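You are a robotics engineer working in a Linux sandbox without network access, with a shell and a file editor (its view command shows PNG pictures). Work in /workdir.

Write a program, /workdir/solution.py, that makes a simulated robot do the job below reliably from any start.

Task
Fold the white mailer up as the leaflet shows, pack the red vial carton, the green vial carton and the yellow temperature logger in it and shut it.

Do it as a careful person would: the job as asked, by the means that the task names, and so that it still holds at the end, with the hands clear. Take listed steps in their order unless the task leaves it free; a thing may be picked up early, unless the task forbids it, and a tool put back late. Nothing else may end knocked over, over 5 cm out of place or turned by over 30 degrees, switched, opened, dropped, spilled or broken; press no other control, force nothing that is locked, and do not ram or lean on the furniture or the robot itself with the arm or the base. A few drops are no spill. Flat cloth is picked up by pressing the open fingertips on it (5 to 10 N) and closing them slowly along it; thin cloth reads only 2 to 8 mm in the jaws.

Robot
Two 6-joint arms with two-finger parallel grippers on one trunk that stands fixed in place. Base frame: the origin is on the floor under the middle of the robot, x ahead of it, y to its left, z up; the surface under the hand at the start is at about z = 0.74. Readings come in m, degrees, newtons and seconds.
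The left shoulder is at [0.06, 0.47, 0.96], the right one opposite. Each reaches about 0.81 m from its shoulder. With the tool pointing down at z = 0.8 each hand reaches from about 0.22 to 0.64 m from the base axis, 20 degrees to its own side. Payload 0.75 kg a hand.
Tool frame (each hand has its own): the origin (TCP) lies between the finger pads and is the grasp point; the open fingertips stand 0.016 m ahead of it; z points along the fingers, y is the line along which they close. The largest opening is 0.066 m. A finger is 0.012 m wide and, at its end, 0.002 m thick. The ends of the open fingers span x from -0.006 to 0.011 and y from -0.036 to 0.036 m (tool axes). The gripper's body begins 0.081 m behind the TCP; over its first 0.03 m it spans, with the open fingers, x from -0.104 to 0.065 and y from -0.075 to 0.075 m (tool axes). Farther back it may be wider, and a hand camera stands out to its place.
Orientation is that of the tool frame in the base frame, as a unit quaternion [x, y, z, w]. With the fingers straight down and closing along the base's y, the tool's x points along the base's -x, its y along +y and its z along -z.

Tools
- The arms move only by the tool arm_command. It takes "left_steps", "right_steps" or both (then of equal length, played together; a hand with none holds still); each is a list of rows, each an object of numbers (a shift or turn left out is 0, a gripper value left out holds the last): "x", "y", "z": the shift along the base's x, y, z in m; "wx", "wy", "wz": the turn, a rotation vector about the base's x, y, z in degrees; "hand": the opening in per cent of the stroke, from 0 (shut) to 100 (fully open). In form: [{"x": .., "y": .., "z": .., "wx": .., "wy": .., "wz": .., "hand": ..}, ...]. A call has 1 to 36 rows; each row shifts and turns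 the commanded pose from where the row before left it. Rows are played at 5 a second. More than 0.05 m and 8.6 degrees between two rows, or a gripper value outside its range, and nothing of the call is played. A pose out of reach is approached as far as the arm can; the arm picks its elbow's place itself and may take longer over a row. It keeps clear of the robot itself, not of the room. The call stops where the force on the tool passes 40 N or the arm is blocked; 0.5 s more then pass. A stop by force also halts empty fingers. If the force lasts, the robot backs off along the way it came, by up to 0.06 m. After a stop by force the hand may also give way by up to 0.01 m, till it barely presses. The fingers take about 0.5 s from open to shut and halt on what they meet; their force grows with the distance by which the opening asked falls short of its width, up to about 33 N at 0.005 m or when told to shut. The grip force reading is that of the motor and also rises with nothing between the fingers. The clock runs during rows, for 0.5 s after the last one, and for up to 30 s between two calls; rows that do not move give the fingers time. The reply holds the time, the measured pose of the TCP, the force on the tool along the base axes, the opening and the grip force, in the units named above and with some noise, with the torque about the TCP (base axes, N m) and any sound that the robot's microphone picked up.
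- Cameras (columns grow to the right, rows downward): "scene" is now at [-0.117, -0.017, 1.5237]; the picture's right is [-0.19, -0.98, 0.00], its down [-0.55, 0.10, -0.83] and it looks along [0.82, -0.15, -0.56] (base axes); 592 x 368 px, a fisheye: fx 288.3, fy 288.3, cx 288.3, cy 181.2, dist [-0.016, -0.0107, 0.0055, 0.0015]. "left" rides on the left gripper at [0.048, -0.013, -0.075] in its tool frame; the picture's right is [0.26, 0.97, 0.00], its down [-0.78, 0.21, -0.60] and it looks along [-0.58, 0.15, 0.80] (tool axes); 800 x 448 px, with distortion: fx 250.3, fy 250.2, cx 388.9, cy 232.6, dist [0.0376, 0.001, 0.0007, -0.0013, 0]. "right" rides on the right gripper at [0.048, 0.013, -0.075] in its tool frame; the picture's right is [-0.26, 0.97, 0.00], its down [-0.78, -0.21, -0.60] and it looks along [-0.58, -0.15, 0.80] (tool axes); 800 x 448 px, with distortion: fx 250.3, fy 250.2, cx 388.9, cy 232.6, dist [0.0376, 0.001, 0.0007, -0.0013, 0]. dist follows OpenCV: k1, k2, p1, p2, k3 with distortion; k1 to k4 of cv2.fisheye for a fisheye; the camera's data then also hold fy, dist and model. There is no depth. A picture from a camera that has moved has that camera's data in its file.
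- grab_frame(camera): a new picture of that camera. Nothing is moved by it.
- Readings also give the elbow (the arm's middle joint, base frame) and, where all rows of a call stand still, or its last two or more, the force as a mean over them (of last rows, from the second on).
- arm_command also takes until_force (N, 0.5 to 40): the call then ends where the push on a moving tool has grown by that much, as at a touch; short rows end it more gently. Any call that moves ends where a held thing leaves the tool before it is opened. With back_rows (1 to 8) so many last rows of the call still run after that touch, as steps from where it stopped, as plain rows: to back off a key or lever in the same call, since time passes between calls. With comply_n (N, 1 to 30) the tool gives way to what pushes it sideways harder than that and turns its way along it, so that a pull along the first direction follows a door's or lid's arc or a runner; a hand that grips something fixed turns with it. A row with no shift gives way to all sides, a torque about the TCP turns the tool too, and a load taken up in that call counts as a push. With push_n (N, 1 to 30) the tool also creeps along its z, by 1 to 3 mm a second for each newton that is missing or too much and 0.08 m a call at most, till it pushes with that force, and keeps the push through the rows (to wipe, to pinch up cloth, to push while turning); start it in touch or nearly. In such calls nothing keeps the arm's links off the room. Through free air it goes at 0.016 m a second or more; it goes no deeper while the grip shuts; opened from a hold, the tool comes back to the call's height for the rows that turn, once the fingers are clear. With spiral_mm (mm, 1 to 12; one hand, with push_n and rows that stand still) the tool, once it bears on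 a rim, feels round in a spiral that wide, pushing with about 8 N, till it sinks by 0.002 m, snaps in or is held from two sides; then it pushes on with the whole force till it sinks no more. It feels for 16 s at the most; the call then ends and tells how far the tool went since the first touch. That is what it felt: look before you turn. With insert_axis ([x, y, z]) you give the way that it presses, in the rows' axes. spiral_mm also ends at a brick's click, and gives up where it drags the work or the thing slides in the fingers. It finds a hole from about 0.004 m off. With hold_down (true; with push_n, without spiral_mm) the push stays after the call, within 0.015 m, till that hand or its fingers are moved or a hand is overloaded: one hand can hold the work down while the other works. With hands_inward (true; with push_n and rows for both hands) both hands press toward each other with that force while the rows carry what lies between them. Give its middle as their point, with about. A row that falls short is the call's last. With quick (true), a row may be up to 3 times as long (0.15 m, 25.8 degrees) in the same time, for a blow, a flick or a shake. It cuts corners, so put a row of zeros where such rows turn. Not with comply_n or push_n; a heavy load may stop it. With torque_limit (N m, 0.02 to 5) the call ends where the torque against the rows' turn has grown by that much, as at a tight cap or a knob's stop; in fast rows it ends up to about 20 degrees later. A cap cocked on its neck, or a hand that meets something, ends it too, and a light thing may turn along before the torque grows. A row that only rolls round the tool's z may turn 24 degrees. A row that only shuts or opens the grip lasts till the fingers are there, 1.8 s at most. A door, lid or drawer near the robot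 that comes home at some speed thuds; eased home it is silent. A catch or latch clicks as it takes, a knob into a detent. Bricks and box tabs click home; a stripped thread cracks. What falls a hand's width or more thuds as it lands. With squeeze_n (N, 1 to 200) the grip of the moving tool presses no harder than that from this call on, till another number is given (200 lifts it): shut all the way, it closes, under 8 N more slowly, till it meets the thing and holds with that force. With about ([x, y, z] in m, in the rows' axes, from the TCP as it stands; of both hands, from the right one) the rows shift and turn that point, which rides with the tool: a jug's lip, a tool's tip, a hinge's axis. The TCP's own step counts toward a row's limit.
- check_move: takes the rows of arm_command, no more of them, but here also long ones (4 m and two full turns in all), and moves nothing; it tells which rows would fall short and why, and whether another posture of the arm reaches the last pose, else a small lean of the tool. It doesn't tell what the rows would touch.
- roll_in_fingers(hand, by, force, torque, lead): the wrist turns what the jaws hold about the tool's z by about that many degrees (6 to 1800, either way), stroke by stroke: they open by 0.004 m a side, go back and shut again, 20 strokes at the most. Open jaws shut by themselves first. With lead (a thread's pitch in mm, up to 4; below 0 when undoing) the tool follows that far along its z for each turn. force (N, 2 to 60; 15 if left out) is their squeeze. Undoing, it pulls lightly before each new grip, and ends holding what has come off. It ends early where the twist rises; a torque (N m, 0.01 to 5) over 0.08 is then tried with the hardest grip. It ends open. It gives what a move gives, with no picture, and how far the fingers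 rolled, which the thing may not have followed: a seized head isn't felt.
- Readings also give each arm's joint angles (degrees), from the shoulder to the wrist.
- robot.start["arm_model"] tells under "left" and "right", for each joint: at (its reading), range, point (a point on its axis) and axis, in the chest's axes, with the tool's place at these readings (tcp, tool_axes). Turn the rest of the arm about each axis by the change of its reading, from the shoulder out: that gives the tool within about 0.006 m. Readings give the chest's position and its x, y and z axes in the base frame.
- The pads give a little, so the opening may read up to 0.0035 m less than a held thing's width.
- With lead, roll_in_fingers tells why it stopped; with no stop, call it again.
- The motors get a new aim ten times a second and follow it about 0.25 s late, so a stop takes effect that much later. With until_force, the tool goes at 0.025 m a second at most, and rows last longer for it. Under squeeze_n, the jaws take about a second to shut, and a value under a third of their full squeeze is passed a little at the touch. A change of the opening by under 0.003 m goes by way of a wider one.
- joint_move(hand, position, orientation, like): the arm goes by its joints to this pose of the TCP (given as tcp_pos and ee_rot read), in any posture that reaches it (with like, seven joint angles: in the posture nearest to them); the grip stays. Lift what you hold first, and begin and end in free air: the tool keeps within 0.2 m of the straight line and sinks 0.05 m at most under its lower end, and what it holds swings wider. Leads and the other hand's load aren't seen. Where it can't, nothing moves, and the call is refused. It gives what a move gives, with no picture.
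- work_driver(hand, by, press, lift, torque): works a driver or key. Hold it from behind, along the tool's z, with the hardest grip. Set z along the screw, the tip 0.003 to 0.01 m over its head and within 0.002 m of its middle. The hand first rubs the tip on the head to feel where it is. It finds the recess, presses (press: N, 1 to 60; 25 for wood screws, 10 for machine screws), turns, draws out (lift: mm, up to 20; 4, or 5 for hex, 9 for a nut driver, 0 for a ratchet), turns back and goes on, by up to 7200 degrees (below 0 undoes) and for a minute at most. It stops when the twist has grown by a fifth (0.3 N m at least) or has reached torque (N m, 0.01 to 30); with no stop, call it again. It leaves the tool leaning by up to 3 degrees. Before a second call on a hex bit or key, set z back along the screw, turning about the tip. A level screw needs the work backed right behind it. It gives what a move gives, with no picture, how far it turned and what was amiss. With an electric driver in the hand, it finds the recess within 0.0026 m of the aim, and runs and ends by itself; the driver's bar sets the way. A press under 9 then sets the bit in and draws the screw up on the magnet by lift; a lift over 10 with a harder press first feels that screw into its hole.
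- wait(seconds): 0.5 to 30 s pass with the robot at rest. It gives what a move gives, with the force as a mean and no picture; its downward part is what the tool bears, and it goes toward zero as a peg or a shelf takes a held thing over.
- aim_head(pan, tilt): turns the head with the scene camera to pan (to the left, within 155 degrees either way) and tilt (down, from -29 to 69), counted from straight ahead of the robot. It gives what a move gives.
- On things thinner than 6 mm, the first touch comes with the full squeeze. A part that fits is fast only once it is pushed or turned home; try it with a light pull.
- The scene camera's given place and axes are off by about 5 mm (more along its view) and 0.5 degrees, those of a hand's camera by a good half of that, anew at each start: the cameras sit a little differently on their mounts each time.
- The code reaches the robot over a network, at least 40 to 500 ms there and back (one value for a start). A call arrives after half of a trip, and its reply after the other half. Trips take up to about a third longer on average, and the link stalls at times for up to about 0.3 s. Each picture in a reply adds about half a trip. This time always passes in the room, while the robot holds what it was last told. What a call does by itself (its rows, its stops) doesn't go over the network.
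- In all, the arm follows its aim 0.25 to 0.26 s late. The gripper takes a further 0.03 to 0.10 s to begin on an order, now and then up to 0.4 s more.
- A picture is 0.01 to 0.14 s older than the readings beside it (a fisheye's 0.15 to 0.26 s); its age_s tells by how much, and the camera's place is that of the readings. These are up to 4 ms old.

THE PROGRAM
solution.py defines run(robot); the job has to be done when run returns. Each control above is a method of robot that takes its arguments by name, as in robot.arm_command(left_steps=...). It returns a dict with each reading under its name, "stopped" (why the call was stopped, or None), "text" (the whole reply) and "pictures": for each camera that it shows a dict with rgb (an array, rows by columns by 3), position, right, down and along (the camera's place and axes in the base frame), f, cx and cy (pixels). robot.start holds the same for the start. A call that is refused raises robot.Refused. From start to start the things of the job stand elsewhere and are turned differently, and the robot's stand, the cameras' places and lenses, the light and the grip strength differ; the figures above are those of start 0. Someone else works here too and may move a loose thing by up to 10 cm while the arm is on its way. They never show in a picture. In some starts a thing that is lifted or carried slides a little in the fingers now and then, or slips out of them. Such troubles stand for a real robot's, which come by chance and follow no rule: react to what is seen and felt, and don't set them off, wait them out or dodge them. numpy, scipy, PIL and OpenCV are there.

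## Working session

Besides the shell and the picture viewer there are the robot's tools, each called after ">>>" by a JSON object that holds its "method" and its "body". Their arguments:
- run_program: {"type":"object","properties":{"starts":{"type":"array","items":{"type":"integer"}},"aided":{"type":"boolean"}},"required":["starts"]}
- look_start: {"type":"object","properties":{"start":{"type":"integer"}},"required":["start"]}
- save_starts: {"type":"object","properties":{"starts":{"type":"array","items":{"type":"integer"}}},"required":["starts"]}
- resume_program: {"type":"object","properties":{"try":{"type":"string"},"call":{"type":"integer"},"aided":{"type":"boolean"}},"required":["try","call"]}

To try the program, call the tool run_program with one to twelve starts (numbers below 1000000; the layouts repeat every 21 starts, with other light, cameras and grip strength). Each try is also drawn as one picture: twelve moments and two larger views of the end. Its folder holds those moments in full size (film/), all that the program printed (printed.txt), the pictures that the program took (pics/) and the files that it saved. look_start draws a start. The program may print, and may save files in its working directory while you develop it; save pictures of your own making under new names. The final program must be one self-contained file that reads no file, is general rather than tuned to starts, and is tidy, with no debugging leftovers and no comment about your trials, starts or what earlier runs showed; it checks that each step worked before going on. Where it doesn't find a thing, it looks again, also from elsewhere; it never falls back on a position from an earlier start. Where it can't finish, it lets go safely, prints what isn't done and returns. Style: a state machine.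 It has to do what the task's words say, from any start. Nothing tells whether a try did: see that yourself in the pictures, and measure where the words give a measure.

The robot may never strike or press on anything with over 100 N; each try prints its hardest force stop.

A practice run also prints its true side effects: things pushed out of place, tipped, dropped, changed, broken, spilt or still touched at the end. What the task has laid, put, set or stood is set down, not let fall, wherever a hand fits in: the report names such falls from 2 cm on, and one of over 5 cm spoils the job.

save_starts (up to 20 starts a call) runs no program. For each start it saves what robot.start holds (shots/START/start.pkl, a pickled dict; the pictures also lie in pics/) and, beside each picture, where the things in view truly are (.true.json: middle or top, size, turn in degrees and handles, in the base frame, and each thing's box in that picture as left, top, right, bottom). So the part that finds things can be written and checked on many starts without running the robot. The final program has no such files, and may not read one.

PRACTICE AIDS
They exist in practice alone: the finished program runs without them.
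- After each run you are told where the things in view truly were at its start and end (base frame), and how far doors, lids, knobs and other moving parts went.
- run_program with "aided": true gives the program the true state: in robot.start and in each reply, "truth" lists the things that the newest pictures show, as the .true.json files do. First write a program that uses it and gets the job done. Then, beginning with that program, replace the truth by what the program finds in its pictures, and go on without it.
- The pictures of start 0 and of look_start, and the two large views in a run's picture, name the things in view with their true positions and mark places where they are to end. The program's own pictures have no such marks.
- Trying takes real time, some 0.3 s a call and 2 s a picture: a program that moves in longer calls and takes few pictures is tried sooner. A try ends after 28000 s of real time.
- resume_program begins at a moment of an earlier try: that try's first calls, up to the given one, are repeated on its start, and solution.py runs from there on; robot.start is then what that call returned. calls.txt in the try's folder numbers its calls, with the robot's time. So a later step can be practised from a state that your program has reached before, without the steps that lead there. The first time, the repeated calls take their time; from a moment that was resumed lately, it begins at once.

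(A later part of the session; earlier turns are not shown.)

```bash
cd /workdir; cat dev/rig.py
```

```text
# ---------------------------------------------------------------- the arms

TIP = shift(0.0034, 0, 0.016)        # the middle of the fingertips, in the tool frame
STROKE = 0.066
PARKED = np.radians([15, 0, 95])      # the first three joints of an arm that is out of the way
# How far a joint's command has to lead it, going down and going up in angle.
LEAD = np.radians([[-0.2, -1.85, -0.65, -0.2, -0.35, -0.3], [0.2, 0.0, 0.05, 0.3, 0.3, 0.3]])
STIFFNESS = np.array([130.0, 170, 230, 15, 45, 12])      # of the joints, N m/rad
# Errors of one arm: joint offsets, the camera's turn on its mount, the shift of the hand, sag of two joints.
ERROR_SIGMA = np.r_[np.radians([1, 1.5, 1.5, 2, 2, 2]), np.radians([0.3] * 3), [0.0015] * 3, np.radians([1.5] * 2)]


FINGER_BALLS = np.array([(3, 1, 11, 6), (2, 5, -5, 11), (1, 9, -22, 16), (-1, 13, -45, 22), (-2, 14, -66, 26)]) / 1000
PALM_BALLS = np.array([(-8, y, -94, 30) for y in (-56, -28, 0, 28, 56)] + [(48, 0, -90, 36), (-80, 0, -120, 42)]
                      + [(0, 0, z, 42) for z in (-130, -170, -210)]) / 1000
DECK = np.array([(-0.3, -0.6, 0.78), (0.165, 0.6, 0.92)])      # the robot's own base, as a box


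def aim(p, along, closing):
    """Fingertip pose: at p, the fingers pointing along a direction and closing along (about) another."""
    z = unit(along)
    y = unit(np.asarray(closing, float) - z * np.dot(closing, z))
    return frame(p, np.array([cross(y, z), y, z]).T)


def percent(width):
    return float(np.clip(100 * width / STROKE, 0, 100))


class Hand:
    """One arm: its readings, its command, and how its true pose differs from the read one."""

    def __init__(self, side, start):
        self.side = side
        self.sign = 1 if side == 'left' else -1
        self.chain = Chain(start['arm_model'][side], frame(start['chest position'], np.array(start['chest axes']).T))
        self.error = np.zeros(len(ERROR_SIGMA))
        self.read(start)
        self.mount = inv(self.tcp) @ View(start['pictures'][side]).reported
        self.mount_read = self.mount
        self.opening = self.width
        self.stopped()

    def read(self, reply):
        self.tcp = frame(reply[self.side + '_tcp_pos'], Rotation.from_quat(reply[self.side + '_ee_rot']).as_matrix())
        self.q = self.chain.ik(self.tcp, np.radians(np.array(reply[self.side + '_joint angles'])[JOINTS]))[0]
        self.width = reply[self.side + '_gripper_width']
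        self.force = np.array(reply[self.side + '_wrist_force'])

    def offsets(self, q, error):
        _, points, axes = self.chain.links(q)
        lever = lambda j, k: cross(points[k] - points[j], (0, 0, -1)) @ axes[j]
        sag = [0, error[12] * (lever(1, 2) + 2 * lever(1, 5) - 1.2), error[13] * (3 * lever(2, 5) - 0.8), 0, 0, 0]
        return error[:6] + sag

    def true_tcp(self, q, error=None):
        error = self.error if error is None else error
        return self.chain.fk(q + self.offsets(q, error)) @ frame(error[9:12])

    def camera(self, q, error=None):
        error = self.error if error is None else error
        turned = rotm(error[6:9])
        tip = TIP[:3, 3]
        return self.true_tcp(q, error) @ frame(tip - turned @ tip, turned) @ self.mount

    @property
    def tip(self):
        """True pose of the fingertips."""
        return self.true_tcp(self.q) @ TIP

    @property
    def aimed(self):
        """Where the fingertips were last told to be."""
        return self.true_tcp(self.goal) @ TIP

    def balls(self, q):
        """Centres and radii of balls that fill the gripper and the forearm."""
        T, joints, _ = self.chain.links(q + self.error[:6])
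        finger = FINGER_BALLS + (0, self.width / 2, 0, 0)
        tool = np.vstack([finger, finger * (1, -1, 1, 1), PALM_BALLS])
        forearm = np.linspace(joints[2], joints[4], 8)
        return np.vstack([apply(T, tool[:, :3]), forearm]), np.r_[tool[:, 3], [0.04] * 8]

    def joints_for(self, tip, q):
        """Joint readings at which the fingertips truly have this pose, and by how much that falls short."""
        q, miss = self.chain.ik(tip @ inv(TIP) @ frame(-self.error[9:12]), q + self.error[:6])
        return q - self.offsets(q - self.error[:6], self.error), miss

    def trace(self, route, q):
        """Joint readings along a route from a first guess, or None where it cannot be followed."""
        out = [self.joints_for(route[0], q)[0]]
        for a, b in zip(route[:1] + route, route):
            d, angle = gap(a, b)
            for t in np.linspace(0, 1, int(max(d / 0.025, angle / 8)) + 2)[1:]:
                q, miss = self.joints_for(blend(a, b, t), out[-1])
                if miss > 0.002:
                    return None
                out.append(q)
        return np.array(out)

    def posture_for(self, route):
        """The joint readings at the start of a route from which it is followed best."""
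        best, least = None, np.inf
        for wrist in ((0, 70, 90), (0, 70, -90), (0, -50, 90), (0, -50, -90), (100, 50, 0), (-100, 50, 0),
                      (100, -50, 0), (-100, -50, 0), np.degrees(self.q[3:])):
            q, miss = self.joints_for(route[0], np.radians(np.r_[30, 30, 100, wrist]))
            path = self.trace(route, q) if miss < 0.002 else None
            if path is not None:
                room = np.minimum(path - self.chain.limits[:, 0], self.chain.limits[:, 1] - path).min()
                room = min(room, np.abs(path[:, 4]).min() - 0.1)      # a straight wrist cannot steer
                cost = 10 * max(0, 0.3 - room) + 0.3 * np.abs(path[0] - self.q).sum() + 0.2 * np.abs(path[:, 3]).max()
                if cost < least:
                    best, least = path[0], cost
        if best is None:
            raise Trouble(f'the {self.side} hand cannot reach its work')
        return best

    def row_to(self, goal, lead):
        """The row (tool pose and opening) that commands these joint readings, with this lead over the friction."""
        T, J = self.chain.jacobian(goal)
        load = J.T @ np.r_[self.push, cross(T[:3, :3] @ TIP[:3, 3], self.push)]
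        self.goal, self.lead = goal, lead
        return {'pose': self.chain.fk(goal + lead + load / STIFFNESS)}

    def row_along(self, goal):
        return self.row_to(goal, np.clip(self.lead + 10 * (goal - self.goal), *LEAD))

    def stopped(self):
        self.command, self.goal, self.lead, self.push = self.tcp, self.q, np.zeros(6), np.zeros(3)


def split_long_rows(rows):
    """Cuts rows (hand -> list) that are longer than the robot takes into equal parts; gives each its pose."""
    out, last = {hand: [] for hand in rows}, {hand: hand.command for hand in rows}
    for both in zip(*rows.values()):
        goals = {hand: row.get('pose', last[hand]) for hand, row in zip(rows, both)}
        parts = 1 + int(max((gap(last[hand], goals[hand]) / np.array([0.049, 8.5])).max() for hand in rows))
        for hand, row in zip(rows, both):
            out[hand] += [dict(row, pose=blend(last[hand], goals[hand], (i + 1) / parts)) for i in range(parts)]
        last = goals
    return out


def as_steps(start, rows):
    """Rows in the robot's own form: each a shift and a turn from the one before."""
    steps = []
    for before, row in zip([start] + [row['pose'] for row in rows], rows):
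        change = np.r_[(row['pose'] - before)[:3, 3], np.degrees(rotv(row['pose'] @ inv(before)))]
        steps.append(dict(zip(('x', 'y', 'z', 'wx', 'wy', 'wz'), change.tolist())))
        if 'hand' in row:
            steps[-1]['hand'] = row['hand']
    return steps


class Trouble(Exception):
    """A step did not work."""


class Rig:
    """Both arms and the cameras."""

    heard = ''

    def __init__(self, robot):
        self.robot = robot
        self.reply = robot.start
        self.hands = {side: Hand(side, robot.start) for side in SIDES}
        self.left, self.right = self.hands['left'], self.hands['right']

    def take(self, reply):
        self.reply = reply
        self.heard += ''.join(re.findall(r'heard: (.*)', reply['text']))
        for hand in self.hands.values():
            hand.read(reply)
        debug_take(self)
        return reply

    def command(self, hand, T, q):
        """Goes to a tool pose by the joints; afterwards the commanded pose is known exactly."""
        self.take(self.robot.joint_move(hand=hand.side, position=T[:3, 3].tolist(),
                                        orientation=Rotation.from_matrix(T[:3, :3]).as_quat().tolist(),
                                        like=np.degrees(np.insert(q, 2, 0)).tolist()))
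        hand.command = T

    def jump(self, hand, q):
        self.command(hand, hand.chain.fk(q), q)
        hand.goal, hand.lead, hand.push = hand.q, q - hand.q, np.zeros(3)

    def other(self, hand):
        return self.right if hand is self.left else self.left

    def obstacles(self):
        """Points on everything that stands on the table."""
        return np.vstack([apply(self.box @ folded(name, self.angles), GRIDS[name]) for name in PANELS])

    def way_to(self, hand, goal):
        """Joint readings to pass on a way to a goal that keeps clear of everything."""
        things, (others, sizes) = cKDTree(self.obstacles()), self.other(hand).balls(self.other(hand).q)

        def clearance(q):
            centres, radii = hand.balls(q)
            deck = np.linalg.norm(centres - np.clip(centres, *DECK), axis=1) + 0.015
            arm = (np.linalg.norm(centres[:, None] - others, axis=2) - sizes).min(1)
            return (np.min([things.query(centres)[0], centres[:, 2] - TABLE, deck, arm], 0) - radii).min()

        ends = [(q, hand.chain.fk(q), clearance(q)) for q in (hand.q, goal)]

        def free(a, b):
            for q in np.linspace(a, b, int(np.abs(b - a).max() / 0.04) + 3)[1:]:
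                wanted = min([0.035] + [room - 0.002 + 0.06 * np.abs(q - end).max() for end, _, room in ends])
                if clearance(q) < wanted:
                    return False
            return True

        if free(hand.q, goal):
            return [goal]
        random = np.random.default_rng(0)
        sides = []
        for q, T, _ in ends:
            moved = [shift(0, hand.sign * out, up) @ T @ shift(0, 0, -back)
                     for up in (0, 0.08, 0.16, 0.24) for back in (0, 0.1) for out in (0, 0.1)]
            vias = [hand.chain.ik(pose, q)[0] for pose in moved[1:]] + [np.r_[PARKED, q[3:]]]
            vias += [np.clip(q + random.normal(0, 0.3, 6), *hand.chain.limits.T) for _ in range(15)]
            sides.append([q] + [via for via in vias if free(q, via)])
        ways = [[a, *via, b] for a in sides[0] for b in sides[1]
                for via in ([], [np.r_[PARKED, a[3:]], np.r_[PARKED, b[3:]]])]
        length = lambda way: (0.3 * len(way) + np.abs(np.diff([hand.q, *way, goal], axis=0) * (2, 2, 2, 1, 1, 1)).max(1).sum())
        for way in sorted(ways, key=length):
            if all(free(a, b) for a, b in zip(way, way[1:])):
                way = [hand.q, *way, goal]
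                return [b for a, b in zip(way, way[1:]) if np.abs(a - b).max() > 1e-3]
        raise Trouble(f'the {hand.side} hand finds no free way')

    def go(self, hand, goal):
        for q in self.way_to(hand, goal):
            self.jump(hand, q)

    def park(self, hand):
        self.go(hand, np.r_[PARKED, hand.q[3:]])

    def travel(self, hand, route, opening=None):
        """Goes through free air to the start of a route, in the posture that suits all of it."""
        q = hand.posture_for(route)
        if opening is not None and opening < hand.width - 0.002:
            self.grip({hand: opening})
        self.go(hand, q)
        if opening is not None and opening > hand.width + 0.002:
            self.grip({hand: opening})

    def play(self, rows, **options):
        """Plays rows for one or both hands."""
        rows = split_long_rows(rows)
        while count := min(36, *map(len, rows.values())):
            steps = {hand.side + '_steps': as_steps(hand.command, part[:count]) for hand, part in rows.items()}
            reply = self.take(self.robot.arm_command(**steps, **options))
            why = reply['stopped'] or ('out of reach' if 'out of reach' in reply['text'] else '')
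            slipped = re.search(r'row (\d+).*held thing left', why)
            if why and not slipped:
                for hand in self.hands.values():
                    if reply['stopped'] or f'{hand.side} hand out of reach' in reply['text']:
                        hand.stopped()
                raise Trouble(f'the arm was stopped ({why})')
            count = int(slipped[1]) if slipped else count
            for hand, part in rows.items():
                hand.command, rows[hand] = part[count - 1]['pose'], part[count:]
            if slipped:     # card that gives way in the jaws counts as a thing that has left them
                for hand in self.hands.values():
                    self.command(hand, hand.command, hand.q)

    def move(self, paths, speed=0.12, spin=30, opening=None, push=None, settle=0, **options):
        """Takes the fingertips along paths (hand -> pose or list of poses, of equal lengths)."""
        paths = {hand: [hand.aimed] + (path if isinstance(path, list) else [path]) for hand, path in paths.items()}
        legs = len(next(iter(paths.values()))) - 1
        cost = [max(max(d / speed, a / spin) for d, a in (gap(path[i], path[i + 1]) for path in paths.values()))
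                for i in range(legs)]
        clock = np.r_[0, np.cumsum(np.array(cost) + 1e-6)]
        count = int(np.ceil(clock[-1] * 5))
        goals = {hand: [] for hand in paths}
        for hand, path in paths.items():
            q = hand.goal
            for t in np.arange(1, count + 1) * clock[-1] / count:
                i = min(np.searchsorted(clock, t) - 1, legs - 1)
                q, miss = hand.joints_for(blend(path[i], path[i + 1], (t - clock[i]) / (clock[i + 1] - clock[i])), q)
                if miss > 0.003:
                    raise Trouble(f'the {hand.side} hand cannot reach {np.round(path[i + 1][:3, 3], 3)}')
                goals[hand].append(q)
        rows = {hand: [] for hand in paths}
        for hand in paths:
            before, after = hand.push, np.array((push or {}).get(hand, (0, 0, 0)), float)
            for i, q in enumerate(goals[hand]):
                hand.push = before + (after - before) * min(1, (i + 1) / min(count, 3))
                rows[hand].append(hand.row_along(q))
        for hand, width in (opening or {}).items():
            told = before = hand.opening
            for i, row in enumerate(rows[hand]):
                now = before + (width - before) * (i + 1) / count
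                if i + 1 == count or min(abs(now - told), abs(width - now)) > 0.0035:
                    row['hand'], told = percent(now), now
            hand.opening = width
        self.play(rows, **options)
        self.settle(list(paths), settle)

    def follow(self, hand, steps):
        """One row for each (fingertip pose, push)."""
        rows = []
        for tip, push in steps:
            hand.push = np.array(push, float)
            rows.append(hand.row_along(hand.joints_for(tip, hand.goal)[0]))
        self.play({hand: rows})

    def stroke(self, hand, keys, speed=0.04, spin=30):
        """Takes one hand through (fingertip pose, opening, push) keys, all three changing together."""
        rows, last, told = [], (hand.aimed, hand.opening, hand.push), hand.opening
        for key in keys:
            d, angle = gap(last[0], key[0])
            count = max(1, round(5 * max((d + abs(key[1] - last[1]) / 2) / speed, angle / spin)))
            for t in np.arange(1, count + 1) / count:
                q, miss = hand.joints_for(blend(last[0], key[0], t), hand.goal)
                if miss > 0.003:
                    raise Trouble(f'the {hand.side} hand cannot reach {np.round(key[0][:3, 3], 3)}')
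                hand.push = (1 - t) * np.array(last[2], float) + t * np.array(key[2], float)
                rows.append(hand.row_along(q))
                width = (1 - t) * last[1] + t * key[1]
                if abs(width - told) > 0.0032 or (width == 0 < told):
                    rows[-1]['hand'], told = percent(width), width
            last = key
        hand.opening = told
        self.play({hand: rows})

    def settle(self, hands, tries=2, within=0.001):
        """Corrects for what the friction has left between goal and reading."""
        for _ in range(tries):
            rows = {}
            for hand in hands:
                off = gap(hand.tip, hand.aimed)
                if off[0] > within or off[1] > 1.0:
                    e = hand.goal - hand.q
                    edge = np.where(e > 0, np.maximum(LEAD[1], hand.lead), np.minimum(LEAD[0], hand.lead))
                    near = np.abs(edge - hand.lead) < np.radians(0.25)
                    lead = np.where(near, hand.lead + e, edge)
                    lead = np.where(np.abs(e) < np.radians(0.07), hand.lead, lead)
                    rows[hand] = [hand.row_to(hand.goal, np.clip(lead, LEAD[0] - 0.015, LEAD[1] + 0.015)), {}]
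            if not rows:
                return
            self.play(rows)

    def grip(self, widths, **options):
        for hand, width in widths.items():
            hand.opening = width
        self.play({hand: [{'hand': percent(width)}, {}] for hand, width in widths.items()}, **options)

    def look(self, hand=None):
        """A picture from a hand (with the camera's true pose) or from the head."""
        name = hand.side if hand else 'scene'
        reply = self.robot.grab_frame(camera=name)
        view = View(reply['pictures'][name])
        view.hand = hand
        if hand:
            view.q = hand.chain.ik(view.reported @ inv(hand.mount_read), hand.q)[0]
            view.pose = hand.camera(view.q)
            view.opening = hand.width
        debug_view(self, view, reply)
        return view
```

```bash
cd /workdir; cat dev/job0.py dev/debug.py dev/e4.py dev/e5.py dev/calib.py dev/model.py
```

```text
def mm(*p):
    return np.array(p, float) / 1000


def pose(p, along, closing, camera=(-1, 0, 0.3), span=0.0):
    """Fingertip pose with the camera on the side nearest to a direction.

    With span (the jaws' opening), p is the end of one pad and the other lies that far along closing."""
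    T = aim(p, along, closing) @ shift(0, span / 2, 0)
    return T if T[:3, 0] @ camera > 0 else T @ turn((0, 0, 1), 180)


def park(hand):
    return aim((0.33, hand.sign * 0.36, 1.02), (0, 0, -1), (0, 1, 0))

def survey(rig):
    for hand in rig.hands.values():
        rig.jump(hand, hand.joints_for(park(hand), hand.q)[0])
    rig.take(rig.robot.aim_head(pan=0, tilt=48))
    box = find_blank(rig.look())
    print('blank', box[:3, 3] * 1e3, yaw_of(box))
    seen = []
    for hand in rig.hands.values():
        s = hand.sign
        c = box[:3, 3]
        for k, (p, lean, roll) in enumerate((((0.02, 0.10, 0.15), (-0.35, -0.35), 0), ((0.0, 0.10, 0.10), (0, -0.35), 70), ((0.0, 0.06, 0.08), (0, -0.8), 0))):
            along = (lean[0], s * lean[1], -1)
            rig.move({hand: aim(c + np.array(p) * (1, s, 1), along, (0, 1, 0)) @ turn((0, 0, 1), s * roll)}, speed=0.2, spin=38)
            view = rig.look(hand)
            if k == 0:
                hand.mount_read = inv(hand.tcp) @ view.reported
                hand.mount, _, n = fit_mount(view, hand.mount_read, hand.width)
                view.pose = hand.camera(view.q)
            fit = sight_blank(view, box)
            if fit:
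                seen.append((view, *fit))
                box, rms = calibrate(list(rig.hands.values()), seen, box)
            print(hand.side, fit is not None, rms, box[:3, 3] * 1e3, yaw_of(box))
        rig.move({hand: aim(c + (0, s * 0.22, 0.14), (0, -s * 0.5, -1), (0, 1, 0))}, speed=0.2)
    rig.box = box

def true_box(rig):
    """dev only: box pose from the truth of the last picture."""
    T = {t['name'].replace('white mailer ', ''): t for t in rig.last_truth}
    ang = {n: t['now'] for n, t in T.items() if 'now' in t}
    ang = {NAMES[n]: a for n, a in ang.items() if n in NAMES}
    A, Bp = [], []
    for n, t in T.items():
        m = 'floor' if n == 'white mailer' else NAMES.get(n)
        known = lambda m: m == 'floor' or (m in ang and known(PANELS[m][0]))
        if m in CENTRES and 'centre' in t and known(m):
            A.append(apply(folded(m, ang), np.r_[CENTRES[m], 0.0015])[:2]); Bp.append(t['centre'][:2])
    M = T.get('white mailer')
    if M:
        for du in (-0.05, 0.05): A.append((du, 0)); Bp.append(apply(on_table(*M['centre'][:2], M['yaw'] + 90), (du, 0, 0))[:2])
    A, Bp = np.array(A), np.array(Bp)
    a, b = A - A.mean(0), Bp - Bp.mean(0)
    yaw = np.degrees(np.arctan2((a[:, 0] * b[:, 1] - a[:, 1] * b[:, 0]).sum(), (a * b).sum()))
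    c = Bp.mean(0) - turn((0, 0, 1), yaw)[:2, :2] @ A.mean(0)
    return on_table(*c, yaw)
NAMES = {'front wall': 'front', 'back wall': 'back', 'lid': 'lid', 'tuck flap': 'tuck'}
CENTRES = {'floor': (0, 0), 'front': (-0.0855, 0), 'back': (0.0855, 0), 'lid': (0.170, 0)}
for s_, n_ in ((1, 'left'), (-1, 'right')):
    NAMES.update({n_ + ' ' + a: n_ + ' ' + b for a, b in (('front ear', 'front ear'), ('back ear', 'back ear'), ('outer wall', 'outer'), ('wall top', 'top'), ('inner wall', 'inner'), ('lid wing', 'wing'))})
    CENTRES.update({n_ + ' outer': (0, s_ * 0.1247), n_ + ' top': (0, s_ * 0.1597), n_ + ' inner': (0, s_ * 0.1935)})
def sync(rig, cam=None):
    rig.look(cam); B = true_box(rig); d = inv(rig.box) @ B
    print(f'   box {B[:2,3]*1e3} {yaw_of(B):.1f} moved {d[:2,3]*1e3} {yaw_of(d):.1f}', angles_now(rig).split('|')[0])
    rig.box = B
    rig.angles = dict(getattr(rig, 'angles', {}), **{NAMES[n]: t['now'] for n, t in TRUTH.items() if 'now' in t and n in NAMES})

def drag(rig, goal):
    """Presses both hands on the blank and slides it to a goal."""
    both, carry = list(rig.hands.values()), goal @ inv(rig.box)
    x, y = max(rig.box[0, 3], 0.27), rig.box[1, 3]
    at = lambda h, p, z: pose((p[0], p[1], TABLE + z), (0.1, -0.5 * h.sign, -1), (0, 1, 0))
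    begin = {h: np.array([x, y + 0.085 * h.sign, TABLE]) for h in both}
    end = {h: apply(carry, begin[h]) for h in both}
    rig.move({h: at(h, begin[h], 0.04) for h in both}, opening={h: 0 for h in both})
    rig.move({h: at(h, begin[h], 0.0045) for h in both}, speed=0.06, settle=1)
    rig.move({h: at(h, begin[h], 0.004) for h in both}, speed=0.003, push={h: (0, 0, -3) for h in both})
    push = {h: 2.5 * unit(end[h] - begin[h] + 1e-6) + (0, 0, -3) for h in both}
    rig.move({h: at(h, end[h], 0.004) for h in both}, speed=0.04, push=push)
    print('short', [(end[h] - h.tip[:3, 3]) * 1e3 for h in both], [h.force for h in both])
    rig.move({h: shift(0, 0, 0.003) @ h.tip for h in both})
    rig.move({h: at(h, end[h], 0.05) for h in both}, speed=0.08)
    rig.box = goal

def hold(rig, hand, p, along, width=0.05, force=9):
    """Presses the card down with both fingertips."""
    at = lambda z: rig.box @ pose(mm(*p, z), along, cross(along, (0, 0, 1)), camera=(0, 0, 1))
    rig.move({hand: at(40)}, opening={hand: width}, speed=0.15, spin=40)
    rig.move({hand: at(5.5)}, speed=0.06, settle=1)
    rig.move({hand: at(5)}, speed=0.001, push={hand: (0, 0, -force)})

def let_go(rig, hand, up=0.06):
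    rig.move({hand: hand.aimed}, push={})
    rig.move({hand: shift(0, 0, up) @ hand.aimed}, speed=0.1)

def lift_edge(rig, hand, hinge, out, length, to=50, force=7, lean=0.3, rows=5, inward=0.0, probe=None):
    """Lifts a flat flap by the friction of one pad on its edge. hinge: a point of the crease; out: toward the edge."""
    B, out, up = rig.box, np.array(out, float), np.array([0, 0, 1.0])
    def at(degrees, r):
        a = np.radians(degrees)
        return B @ pose(hinge + r * (np.cos(a) * out + np.sin(a) * up), -lean * out - up, up - out, span=STROKE)
    def load(degrees):
        a = np.radians(degrees)
        ray, tangent = np.cos(a) * out + np.sin(a) * up, np.cos(a) * up - np.sin(a) * out
        return B[:3, :3] @ (1.5 * min(1, degrees / 10) * tangent - force * ray)
    rig.move({hand: shift(0, 0, 0.02) @ at(0, length + 0.008)}, opening={hand: STROKE}, speed=0.15, spin=40)
    rig.move({hand: at(0, length + 0.006)}, speed=0.04, settle=2)
    steps = [(at(0, length + 0.002), (0, 0, -1.5)), (at(0, length - 0.002), (0, 0, -1.5)), (at(0, length - 0.002), load(0) / 2 + (0, 0, -1)), (at(0, length - 0.002), load(0))]
    rig.follow(hand, steps)
    print('   load', fing(rig, hand), hand.force, [h.force for h in rig.hands.values() if h is not hand], end='')
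    rig.follow(hand, [(at(t * to, length - 0.002 - t * inward), load(t * to)) for t in np.arange(1, rows + 1) / rows])
    print(' top', fing(rig, hand), hand.force, [h.force for h in rig.hands.values() if h is not hand])
    if probe: probe()
    rig.move({hand: frame(B[:3, :3] @ out * 0.035) @ at(to, length)}, speed=0.05)
def fing(rig,h):
    P=[(inv(rig.box)@h.tip@shift(0,s*h.width/2,0))[:3,3]*1e3 for s in(-1,1)]
    return min(P,key=lambda p:p[2])
import pickle
np.set_printoptions(suppress=True, precision=1, linewidth=200)
LOG = []
TRUTH = {}
def debug_view(rig, view, reply):
    name = view.hand.side if view.hand else 'scene'
    rig.last_truth = reply.get('truth') or []
    for t in reply.get('truth') or []:
        TRUTH[t['name'].replace('white mailer ', '')] = dict(t, time=rig.reply['time'])
    LOG.append(dict(cam=name, pic=reply['pictures'][name], pose=view.pose, truth=reply.get('truth'), time=rig.reply['time'],
                    q={s: h.q for s, h in rig.hands.items()}, lead={s: h.lead for s, h in rig.hands.items()}, tip={s: h.tip for s, h in rig.hands.items()},
                    width={s: h.width for s, h in rig.hands.items()}, box=getattr(rig, 'box', None)))
TAKES = []
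def debug_take(rig):
    TAKES.append((rig.robot.n, {s: (h.command, h.q, h.force, np.array(rig.reply[s + '_ft_torque']), h.aimed, h.tip, h.push) for s, h in rig.hands.items()}))
def debug_save():
    pickle.dump(LOG, open('log.pkl', 'wb')); pickle.dump(TAKES, open('takes.pkl', 'wb'))
import base64
RESUME = None
class Counted:
    def __init__(s, robot, n=0): s._r = robot; s.n = n; s.start = robot.start; s.Refused = robot.Refused
    def __getattr__(s, k):
        f = getattr(s._r, k)
        def g(**kw):
            s.n += 1
            r = f(**kw)
            odd = [l for l in r['text'].split('\n') if not l.startswith(('time:', 'left_', 'right_', 'chest ', 'head pan', 'taken', 'left joints allow', 'right joints allow', 'truth', 'stops so far'))]
            if odd: print(f'<{s.n}>', ' / '.join(odd)[:400])
            return r
        return g
import io, types
class _P(pickle.Pickler):
    def persistent_id(s, o):
        if isinstance(o, type) and o.__module__ == Rig.__module__: return o.__name__
        if isinstance(o, Counted): return 'ROBOT'
    def reducer_override(s, o):
        if isinstance(o, View): return (int, ())
        if type(o).__module__ == Rig.__module__ and not isinstance(o, (type, Counted)): return (object.__new__, (type(o),), o.__dict__)
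        return NotImplemented
def checkpoint(rig, name, extra=None):
    rig.reply = {k: v for k, v in rig.reply.items() if k != 'pictures'}
    with open(f'ck_{name}.pkl', 'wb') as f: _P(f).dump((rig.robot.n, rig, extra))
    print('CHECKPOINT', name, rig.robot.n, 't', rig.reply['time'])
def make_rig(robot):
    c = Counted(robot)
    if RESUME is None:
        return Rig(c), None
    class U(pickle.Unpickler):
        def persistent_load(s, n): return c if n == 'ROBOT' else globals()[n]
    c.n, rig, extra = U(io.BytesIO(base64.b64decode(RESUME))).load()
    for h in rig.hands.values(): h.__dict__.setdefault('opening', h.width)
    return rig, extra
SHOWN = {}
def changed(n, a):
    if abs(SHOWN.get(n, 0) - a) < 1.5: return False
    SHOWN[n] = a; return True
def angles_now(rig, *names):
    T = {t['name'].replace('white mailer ', ''): t for t in rig.last_truth}
    s = ' '.join(f"{n}={t['now']:.0f}" for n, t in T.items() if 'now' in t and changed(n, t['now'])).replace('left ', 'L').replace('right ', 'R').replace(' wall', '').replace('lid wing', 'wing')
    m = T.get('white mailer')
    return s + (f" | box {m['centre'][0]*1e3:.0f} {m['centre'][1]*1e3:.0f} {m['centre'][2]*1e3-741:.0f} {m['yaw']+90:.0f} t{m['tilt']}" if m else '')
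I = lambda v: ','.join(f'{x:.0f}' for x in v)
def report(rig, tag, hand=None, cam='none'):
    if cam != 'none': rig.look(cam)
    else: rig.last_truth = rig.reply.get('truth') or []
    extra = ''
    if hand: extra = f"off {I((inv(rig.box) @ hand.tip - inv(rig.box) @ hand.aimed)[:3, 3] * 1e3)} F {I(hand.force)}"
    print(f"[{rig.robot.n}] {tag}", extra, angles_now(rig))
def run(robot):
  try:
    rig,_=make_rig(robot); L,R=rig.left,rig.right
    leave_inside(rig,L); sync(rig,L); stand_inside(rig,L,38,0.04,0.052); sync(rig,R)
    checkpoint(rig,'square')
    roll_side(rig,R); sync(rig,R)
    press_ridge(rig,R); sync(rig,R)
    rig.park(R)
    checkpoint(rig,'right')
    leave_inside(rig,L); rig.park(L)
    stand_inside(rig,R,25,0.04); sync(rig)
    checkpoint(rig,'swapped')
    roll_side(rig,L); sync(rig,L)
    press_ridge(rig,L); sync(rig,L)
    rig.park(L); leave_inside(rig,R); rig.park(R); sync(rig)
    checkpoint(rig,'tray')
  finally: debug_save()
def trial(rig, hand, force, down, rows, lean, top=9):
    s=hand.sign; hinge,out,length=mm(0,s*93.2,0.6),np.array((0,s,0.)),0.131
    box=rig.box
    def at(degrees, r):
        a = np.radians(degrees)
        return box @ pose(hinge + r * (np.cos(a) * out + np.sin(a) * UP), -lean * out - UP, UP - out, (-1,0,0), STROKE)
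    def load(degrees):
        a = np.radians(degrees)
        ray, tangent = np.cos(a) * out + np.sin(a) * UP, np.cos(a) * UP - np.sin(a) * out
        return box[:3, :3] @ (2 * min(1, degrees / 10) * tangent - force * ray)
    dn=-down*UP
    rig.move({hand: shift(0, 0, 0.012) @ at(0, length + 0.008)})
    rig.move({hand: at(0, length + 0.006)}, speed=0.04, settle=2)
    rig.follow(hand, [(at(0, length + 0.004), dn), (at(0, length - 0.001), dn),
                      (at(0, length - 0.001), load(0) / 2 + dn), (at(0, length - 0.001), load(0)+dn/2)])
    a=f'{(force,down,rows,lean)} loaded {fing(rig,hand)} F {hand.force}'
    rig.follow(hand, [(at(t * top, length - 0.001), load(t * top)) for t in np.arange(1, rows + 1) / rows])
    a+=f' top {fing(rig,hand)} F {hand.force}'
    rig.look(hand); T={t['name'].replace('white mailer ',''):t for t in rig.last_truth}
    print(a,[T.get(hand.side+' '+n,{}).get('now') for n in ('outer wall','wall top','inner wall')])
    rig.move({hand: at(7, length + 0.015)}, speed=0.07)
    rig.look(hand); rig.box=true_box(rig)
def run(robot):
  try:
    rig,_=make_rig(robot); L,R=rig.left,rig.right
    rig.travel(R,[rig.box@pose(mm(0,-240,60),(0,.15,-1),(0,1,1),(-1,0,0),STROKE)],STROKE)
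    for p in ((7,1.5,1,.15),(11,1.5,1,.15),(11,4,1,.15),(7,4,3,.15),(11,4,3,.15),(11,4,2,.03),(11,4,2,.3),(15,4,2,.15),(7,4,1,.3),(7,4,1,.03)):
        trial(rig,R,*p)
  finally: debug_save()


# ---------------------------------------------------------------- calibration on the flat blank

def sight_blank(view, box, wide=True):
    """Fits the flat blank in a hand's picture. Returns the camera's pose in its frame and the fit's weight."""
    floor = 0.55 * np.median(view.pale[view.pale > 45])
    reaches = (30, 20, 12, 8, 5, 3, 3) if wide else (10, 6, 4, 3, 3)
    pose, info, count = fit_camera(view, inv(box) @ view.pose, BLANK_EDGES, view.pale, reaches,
                                   (0.006, np.radians(1.5)), 14, min(floor, 48))
    return (pose, info) if count > 90 else None


def calibrate(hands, sightings, box):
    """Finds the arms' errors and the blank's place that agree best with all sightings."""
    from_x = lambda x: shift(0, 0, x[3]) @ box @ shift(x[0], x[1], 0) @ turn((0, 0, 1), np.degrees(x[2]))
    size = len(ERROR_SIGMA)
    play = np.diag(np.r_[[0.0007] * 3, [np.radians(0.15)] * 3] ** 2)
    weights = [np.linalg.cholesky(np.linalg.inv(4 * np.linalg.inv(info) + play)).T for _, _, info in sightings]

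    def residuals(x):
        errors = {hand: x[4 + size * i:4 + size * (i + 1)] for i, hand in enumerate(hands)}
        out = [x[:4] / (0.05, 0.05, 0.2, 0.002)] + [e / ERROR_SIGMA for e in errors.values()]
        for (view, pose, _), weight in zip(sightings, weights):
            model = inv(from_x(x)) @ view.hand.camera(view.q, errors[view.hand])
            out.append(weight @ np.r_[model[:3, 3] - pose[:3, 3], rotv(model @ inv(pose))])
        return np.concatenate(out)

    x = np.r_[np.zeros(4), np.concatenate([hand.error for hand in hands])]
    for _ in range(3):
        r = residuals(x)
        J = np.stack([(residuals(x + d) - r) / 1e-5 for d in np.eye(len(x)) * 1e-5], 1)
        w = 1 / np.sqrt(1 + (r / 3) ** 2)
        x = x - np.linalg.lstsq(J * w[:, None], r * w, rcond=None)[0]
    for i, hand in enumerate(hands):
        hand.error = x[4 + size * i:4 + size * (i + 1)]
    return from_x(x), float(np.sqrt(np.mean(residuals(x) ** 2)))


# ---------------------------------------------------------------- the mailer
# Its frame: origin on the table under the middle of the floor, x toward the lid, y left, z up.

CARD = 0.003
TABLE = 0.74


def mirrored(half):
    return half + [(u, -v) for u, v in reversed(half)]


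def build_panels():
    """name -> (parent, a point of the crease, its axis, outline), all as on the flat blank."""
    table = {'floor': (None, (0, 0), (1, 0), mirrored([(-54, 93), (54, 93)])),
             'front': ('floor', (-54, 0), (0, 1), mirrored([(-117, 90), (-54, 90)])),
             'back': ('floor', (54, 0), (0, -1), mirrored([(54, 90), (117, 90)])),
             'lid': ('back', (117, 0), (0, -1), mirrored([(117, 82), (221.5, 82)])),
             'tuck': ('lid', (221.5, 0), (0, -1),
                      mirrored([(221.5, 77.5), (258, 77.5), (268, 75), (275.5, 67), (277.5, 58)]))}
    ear = [(57, 90), (57, 135), (61, 139), (99.5, 139), (113.5, 114), (115, 90)]
    for s, side in ((1, 'left'), (-1, 'right')):
        for name, parent, v, shape in (
                ('front ear', 'front', 90, [(-u, v) for u, v in reversed(ear)]),
                ('back ear', 'back', 90, ear),
                ('outer', 'floor', 93.2, [(-55, 93.2), (-55, 156.3), (55, 156.3), (55, 93.2)]),
                ('top', side + ' outer', 156.3, [(-51, 156.3), (-51, 163.1), (51, 163.1), (51, 156.3)]),
                ('inner', side + ' top', 163.1, [(-51, 163.1), (-48, 224), (48, 224), (51, 163.1)]),
                ('wing', 'lid', 82, [(120, 82), (125, 98), (135, 111), (148, 124), (164, 135.5), (196, 135.5),
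                                     (215, 82)])):
            table[side + ' ' + name] = (parent, (0, s * v), (s, 0), [(a, s * b) for a, b in shape[::s]])
    return {name: (parent, np.r_[np.array(point) / 1000, CARD / 2], np.r_[axis, 0.0], np.array(shape) / 1000)
            for name, (parent, point, axis, shape) in table.items()}


PANELS = build_panels()


def folded(name, angles):
    """Takes points of a panel from the flat blank to where they are with the creases at these angles."""
    parent, point, axis, _ = PANELS[name]
    if parent is None:
        return np.eye(4)
    return folded(parent, angles) @ turn(axis, angles.get(name, 0), point)


def panel_grid(outline, spacing):
    """Points spread over a flat panel and round its rim."""
    low, high = outline.min(0), outline.max(0)
    grid = np.stack(np.meshgrid(*map(np.arange, low + spacing / 2, high, [spacing] * 2)), -1).reshape(-1, 2)
    inner = [p for p in grid if cv2.pointPolygonTest(np.float32(outline), tuple(p), False) > 0]
    rim = sample_edges([(a, b, 0) for a, b in zip(outline, np.roll(outline, -1, 0))], spacing)[0]
    points = np.vstack([outline, rim, *inner])
    return np.c_[points, np.full(len(points), CARD / 2)]


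GRIDS = {name: panel_grid(panel[3], 0.012) for name, panel in PANELS.items()}


def blank_edges():
    """The flat blank's free edges and its slots."""
    runs = [[(277.5, 0), (277.5, 58), (275.5, 67), (268, 75), (258, 77.5), (224, 77.5)],
            [(214, 85), (196, 135.5), (164, 135.5), (148, 124), (135, 111), (125, 98)],
            [(114.8, 95), (113.5, 114), (99.5, 139), (62, 139)], [(55, 141), (55, 154)],
            [(50.7, 165), (48, 224), (40, 224)], [(14, 224), (-14, 224)], [(-40, 224), (-48, 224), (-50.7, 165)],
            [(-55, 154), (-55, 141)], [(-62, 139), (-99.5, 139), (-113.5, 114), (-114.8, 95)],
            [(-117, 88), (-117, 13)]]
    runs += [[(u - 11.5, 89), (u + 11.5, 89), (u + 11.5, 84), (u - 11.5, 84), (u - 11.5, 89)] for u in (-27.5, 27.5)]
    segments = []
    for run in runs:
        for a, b in zip(run, run[1:]):
            du, dv = unit(np.subtract(b, a))
            for s in (1, -1):
                segments.append(((a[0] / 1e3, s * a[1] / 1e3, CARD), (b[0] / 1e3, s * b[1] / 1e3, CARD),
                                 (dv, -s * du, 0)))
    return sample_edges(segments, 0.004)


BLANK_EDGES = blank_edges()


def on_table(x, y, yaw, z=TABLE):
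    return shift(x, y, z) @ turn((0, 0, 1), yaw)


def yaw_of(T):
    return np.degrees(np.arctan2(T[1, 0], T[0, 0]))


def find_blank(view):
    """Rough place of the flat blank in a picture, by laying its shape over the table's plane; or None."""
    cell = 0.004
    x, y = np.arange(-0.1, 0.85, cell), np.arange(-0.6, 0.6, cell)
    X, Y = np.meshgrid(x, y, indexing='ij')
    px = view.project(np.stack([X, Y, np.full_like(X, TABLE)], -1))
    grey = np.where(view.inside(px), view.sample(view.pale, px), 0)
    desk = grey[(X > 0.25) & (X < 0.62) & (np.abs(Y) < 0.45) & (grey > 0)]
    low, high = np.percentile(desk, [35, 93])
    white = np.where(grey > (low + high) / 2, 1, np.where(grey > 0.65 * low, -1, 0)).astype(np.float32)
    half, best = 76, (0, None)
    for yaw in range(-90, 91, 3):
        R = turn((0, 0, 1), yaw)[:2, :2]
        shape = np.zeros((2 * half + 1,) * 2, np.uint8)
        for panel in PANELS.values():
            cv2.fillPoly(shape, [np.round((panel[3] @ R.T)[:, ::-1] / cell + half).astype(np.int32)], 1)
        kernel = 2.0 * shape - cv2.dilate(shape, np.ones((11, 11), np.uint8))
        score = cv2.filter2D(white, -1, kernel.astype(np.float32), borderType=cv2.BORDER_CONSTANT)
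        i, j = np.unravel_index(np.argmax(score), score.shape)
        if score[i, j] / np.abs(kernel).sum() > best[0]:
            best = (score[i, j] / np.abs(kernel).sum(), on_table(x[i], y[j], yaw))
    return best[1] if best[0] > 0.4 else None
```

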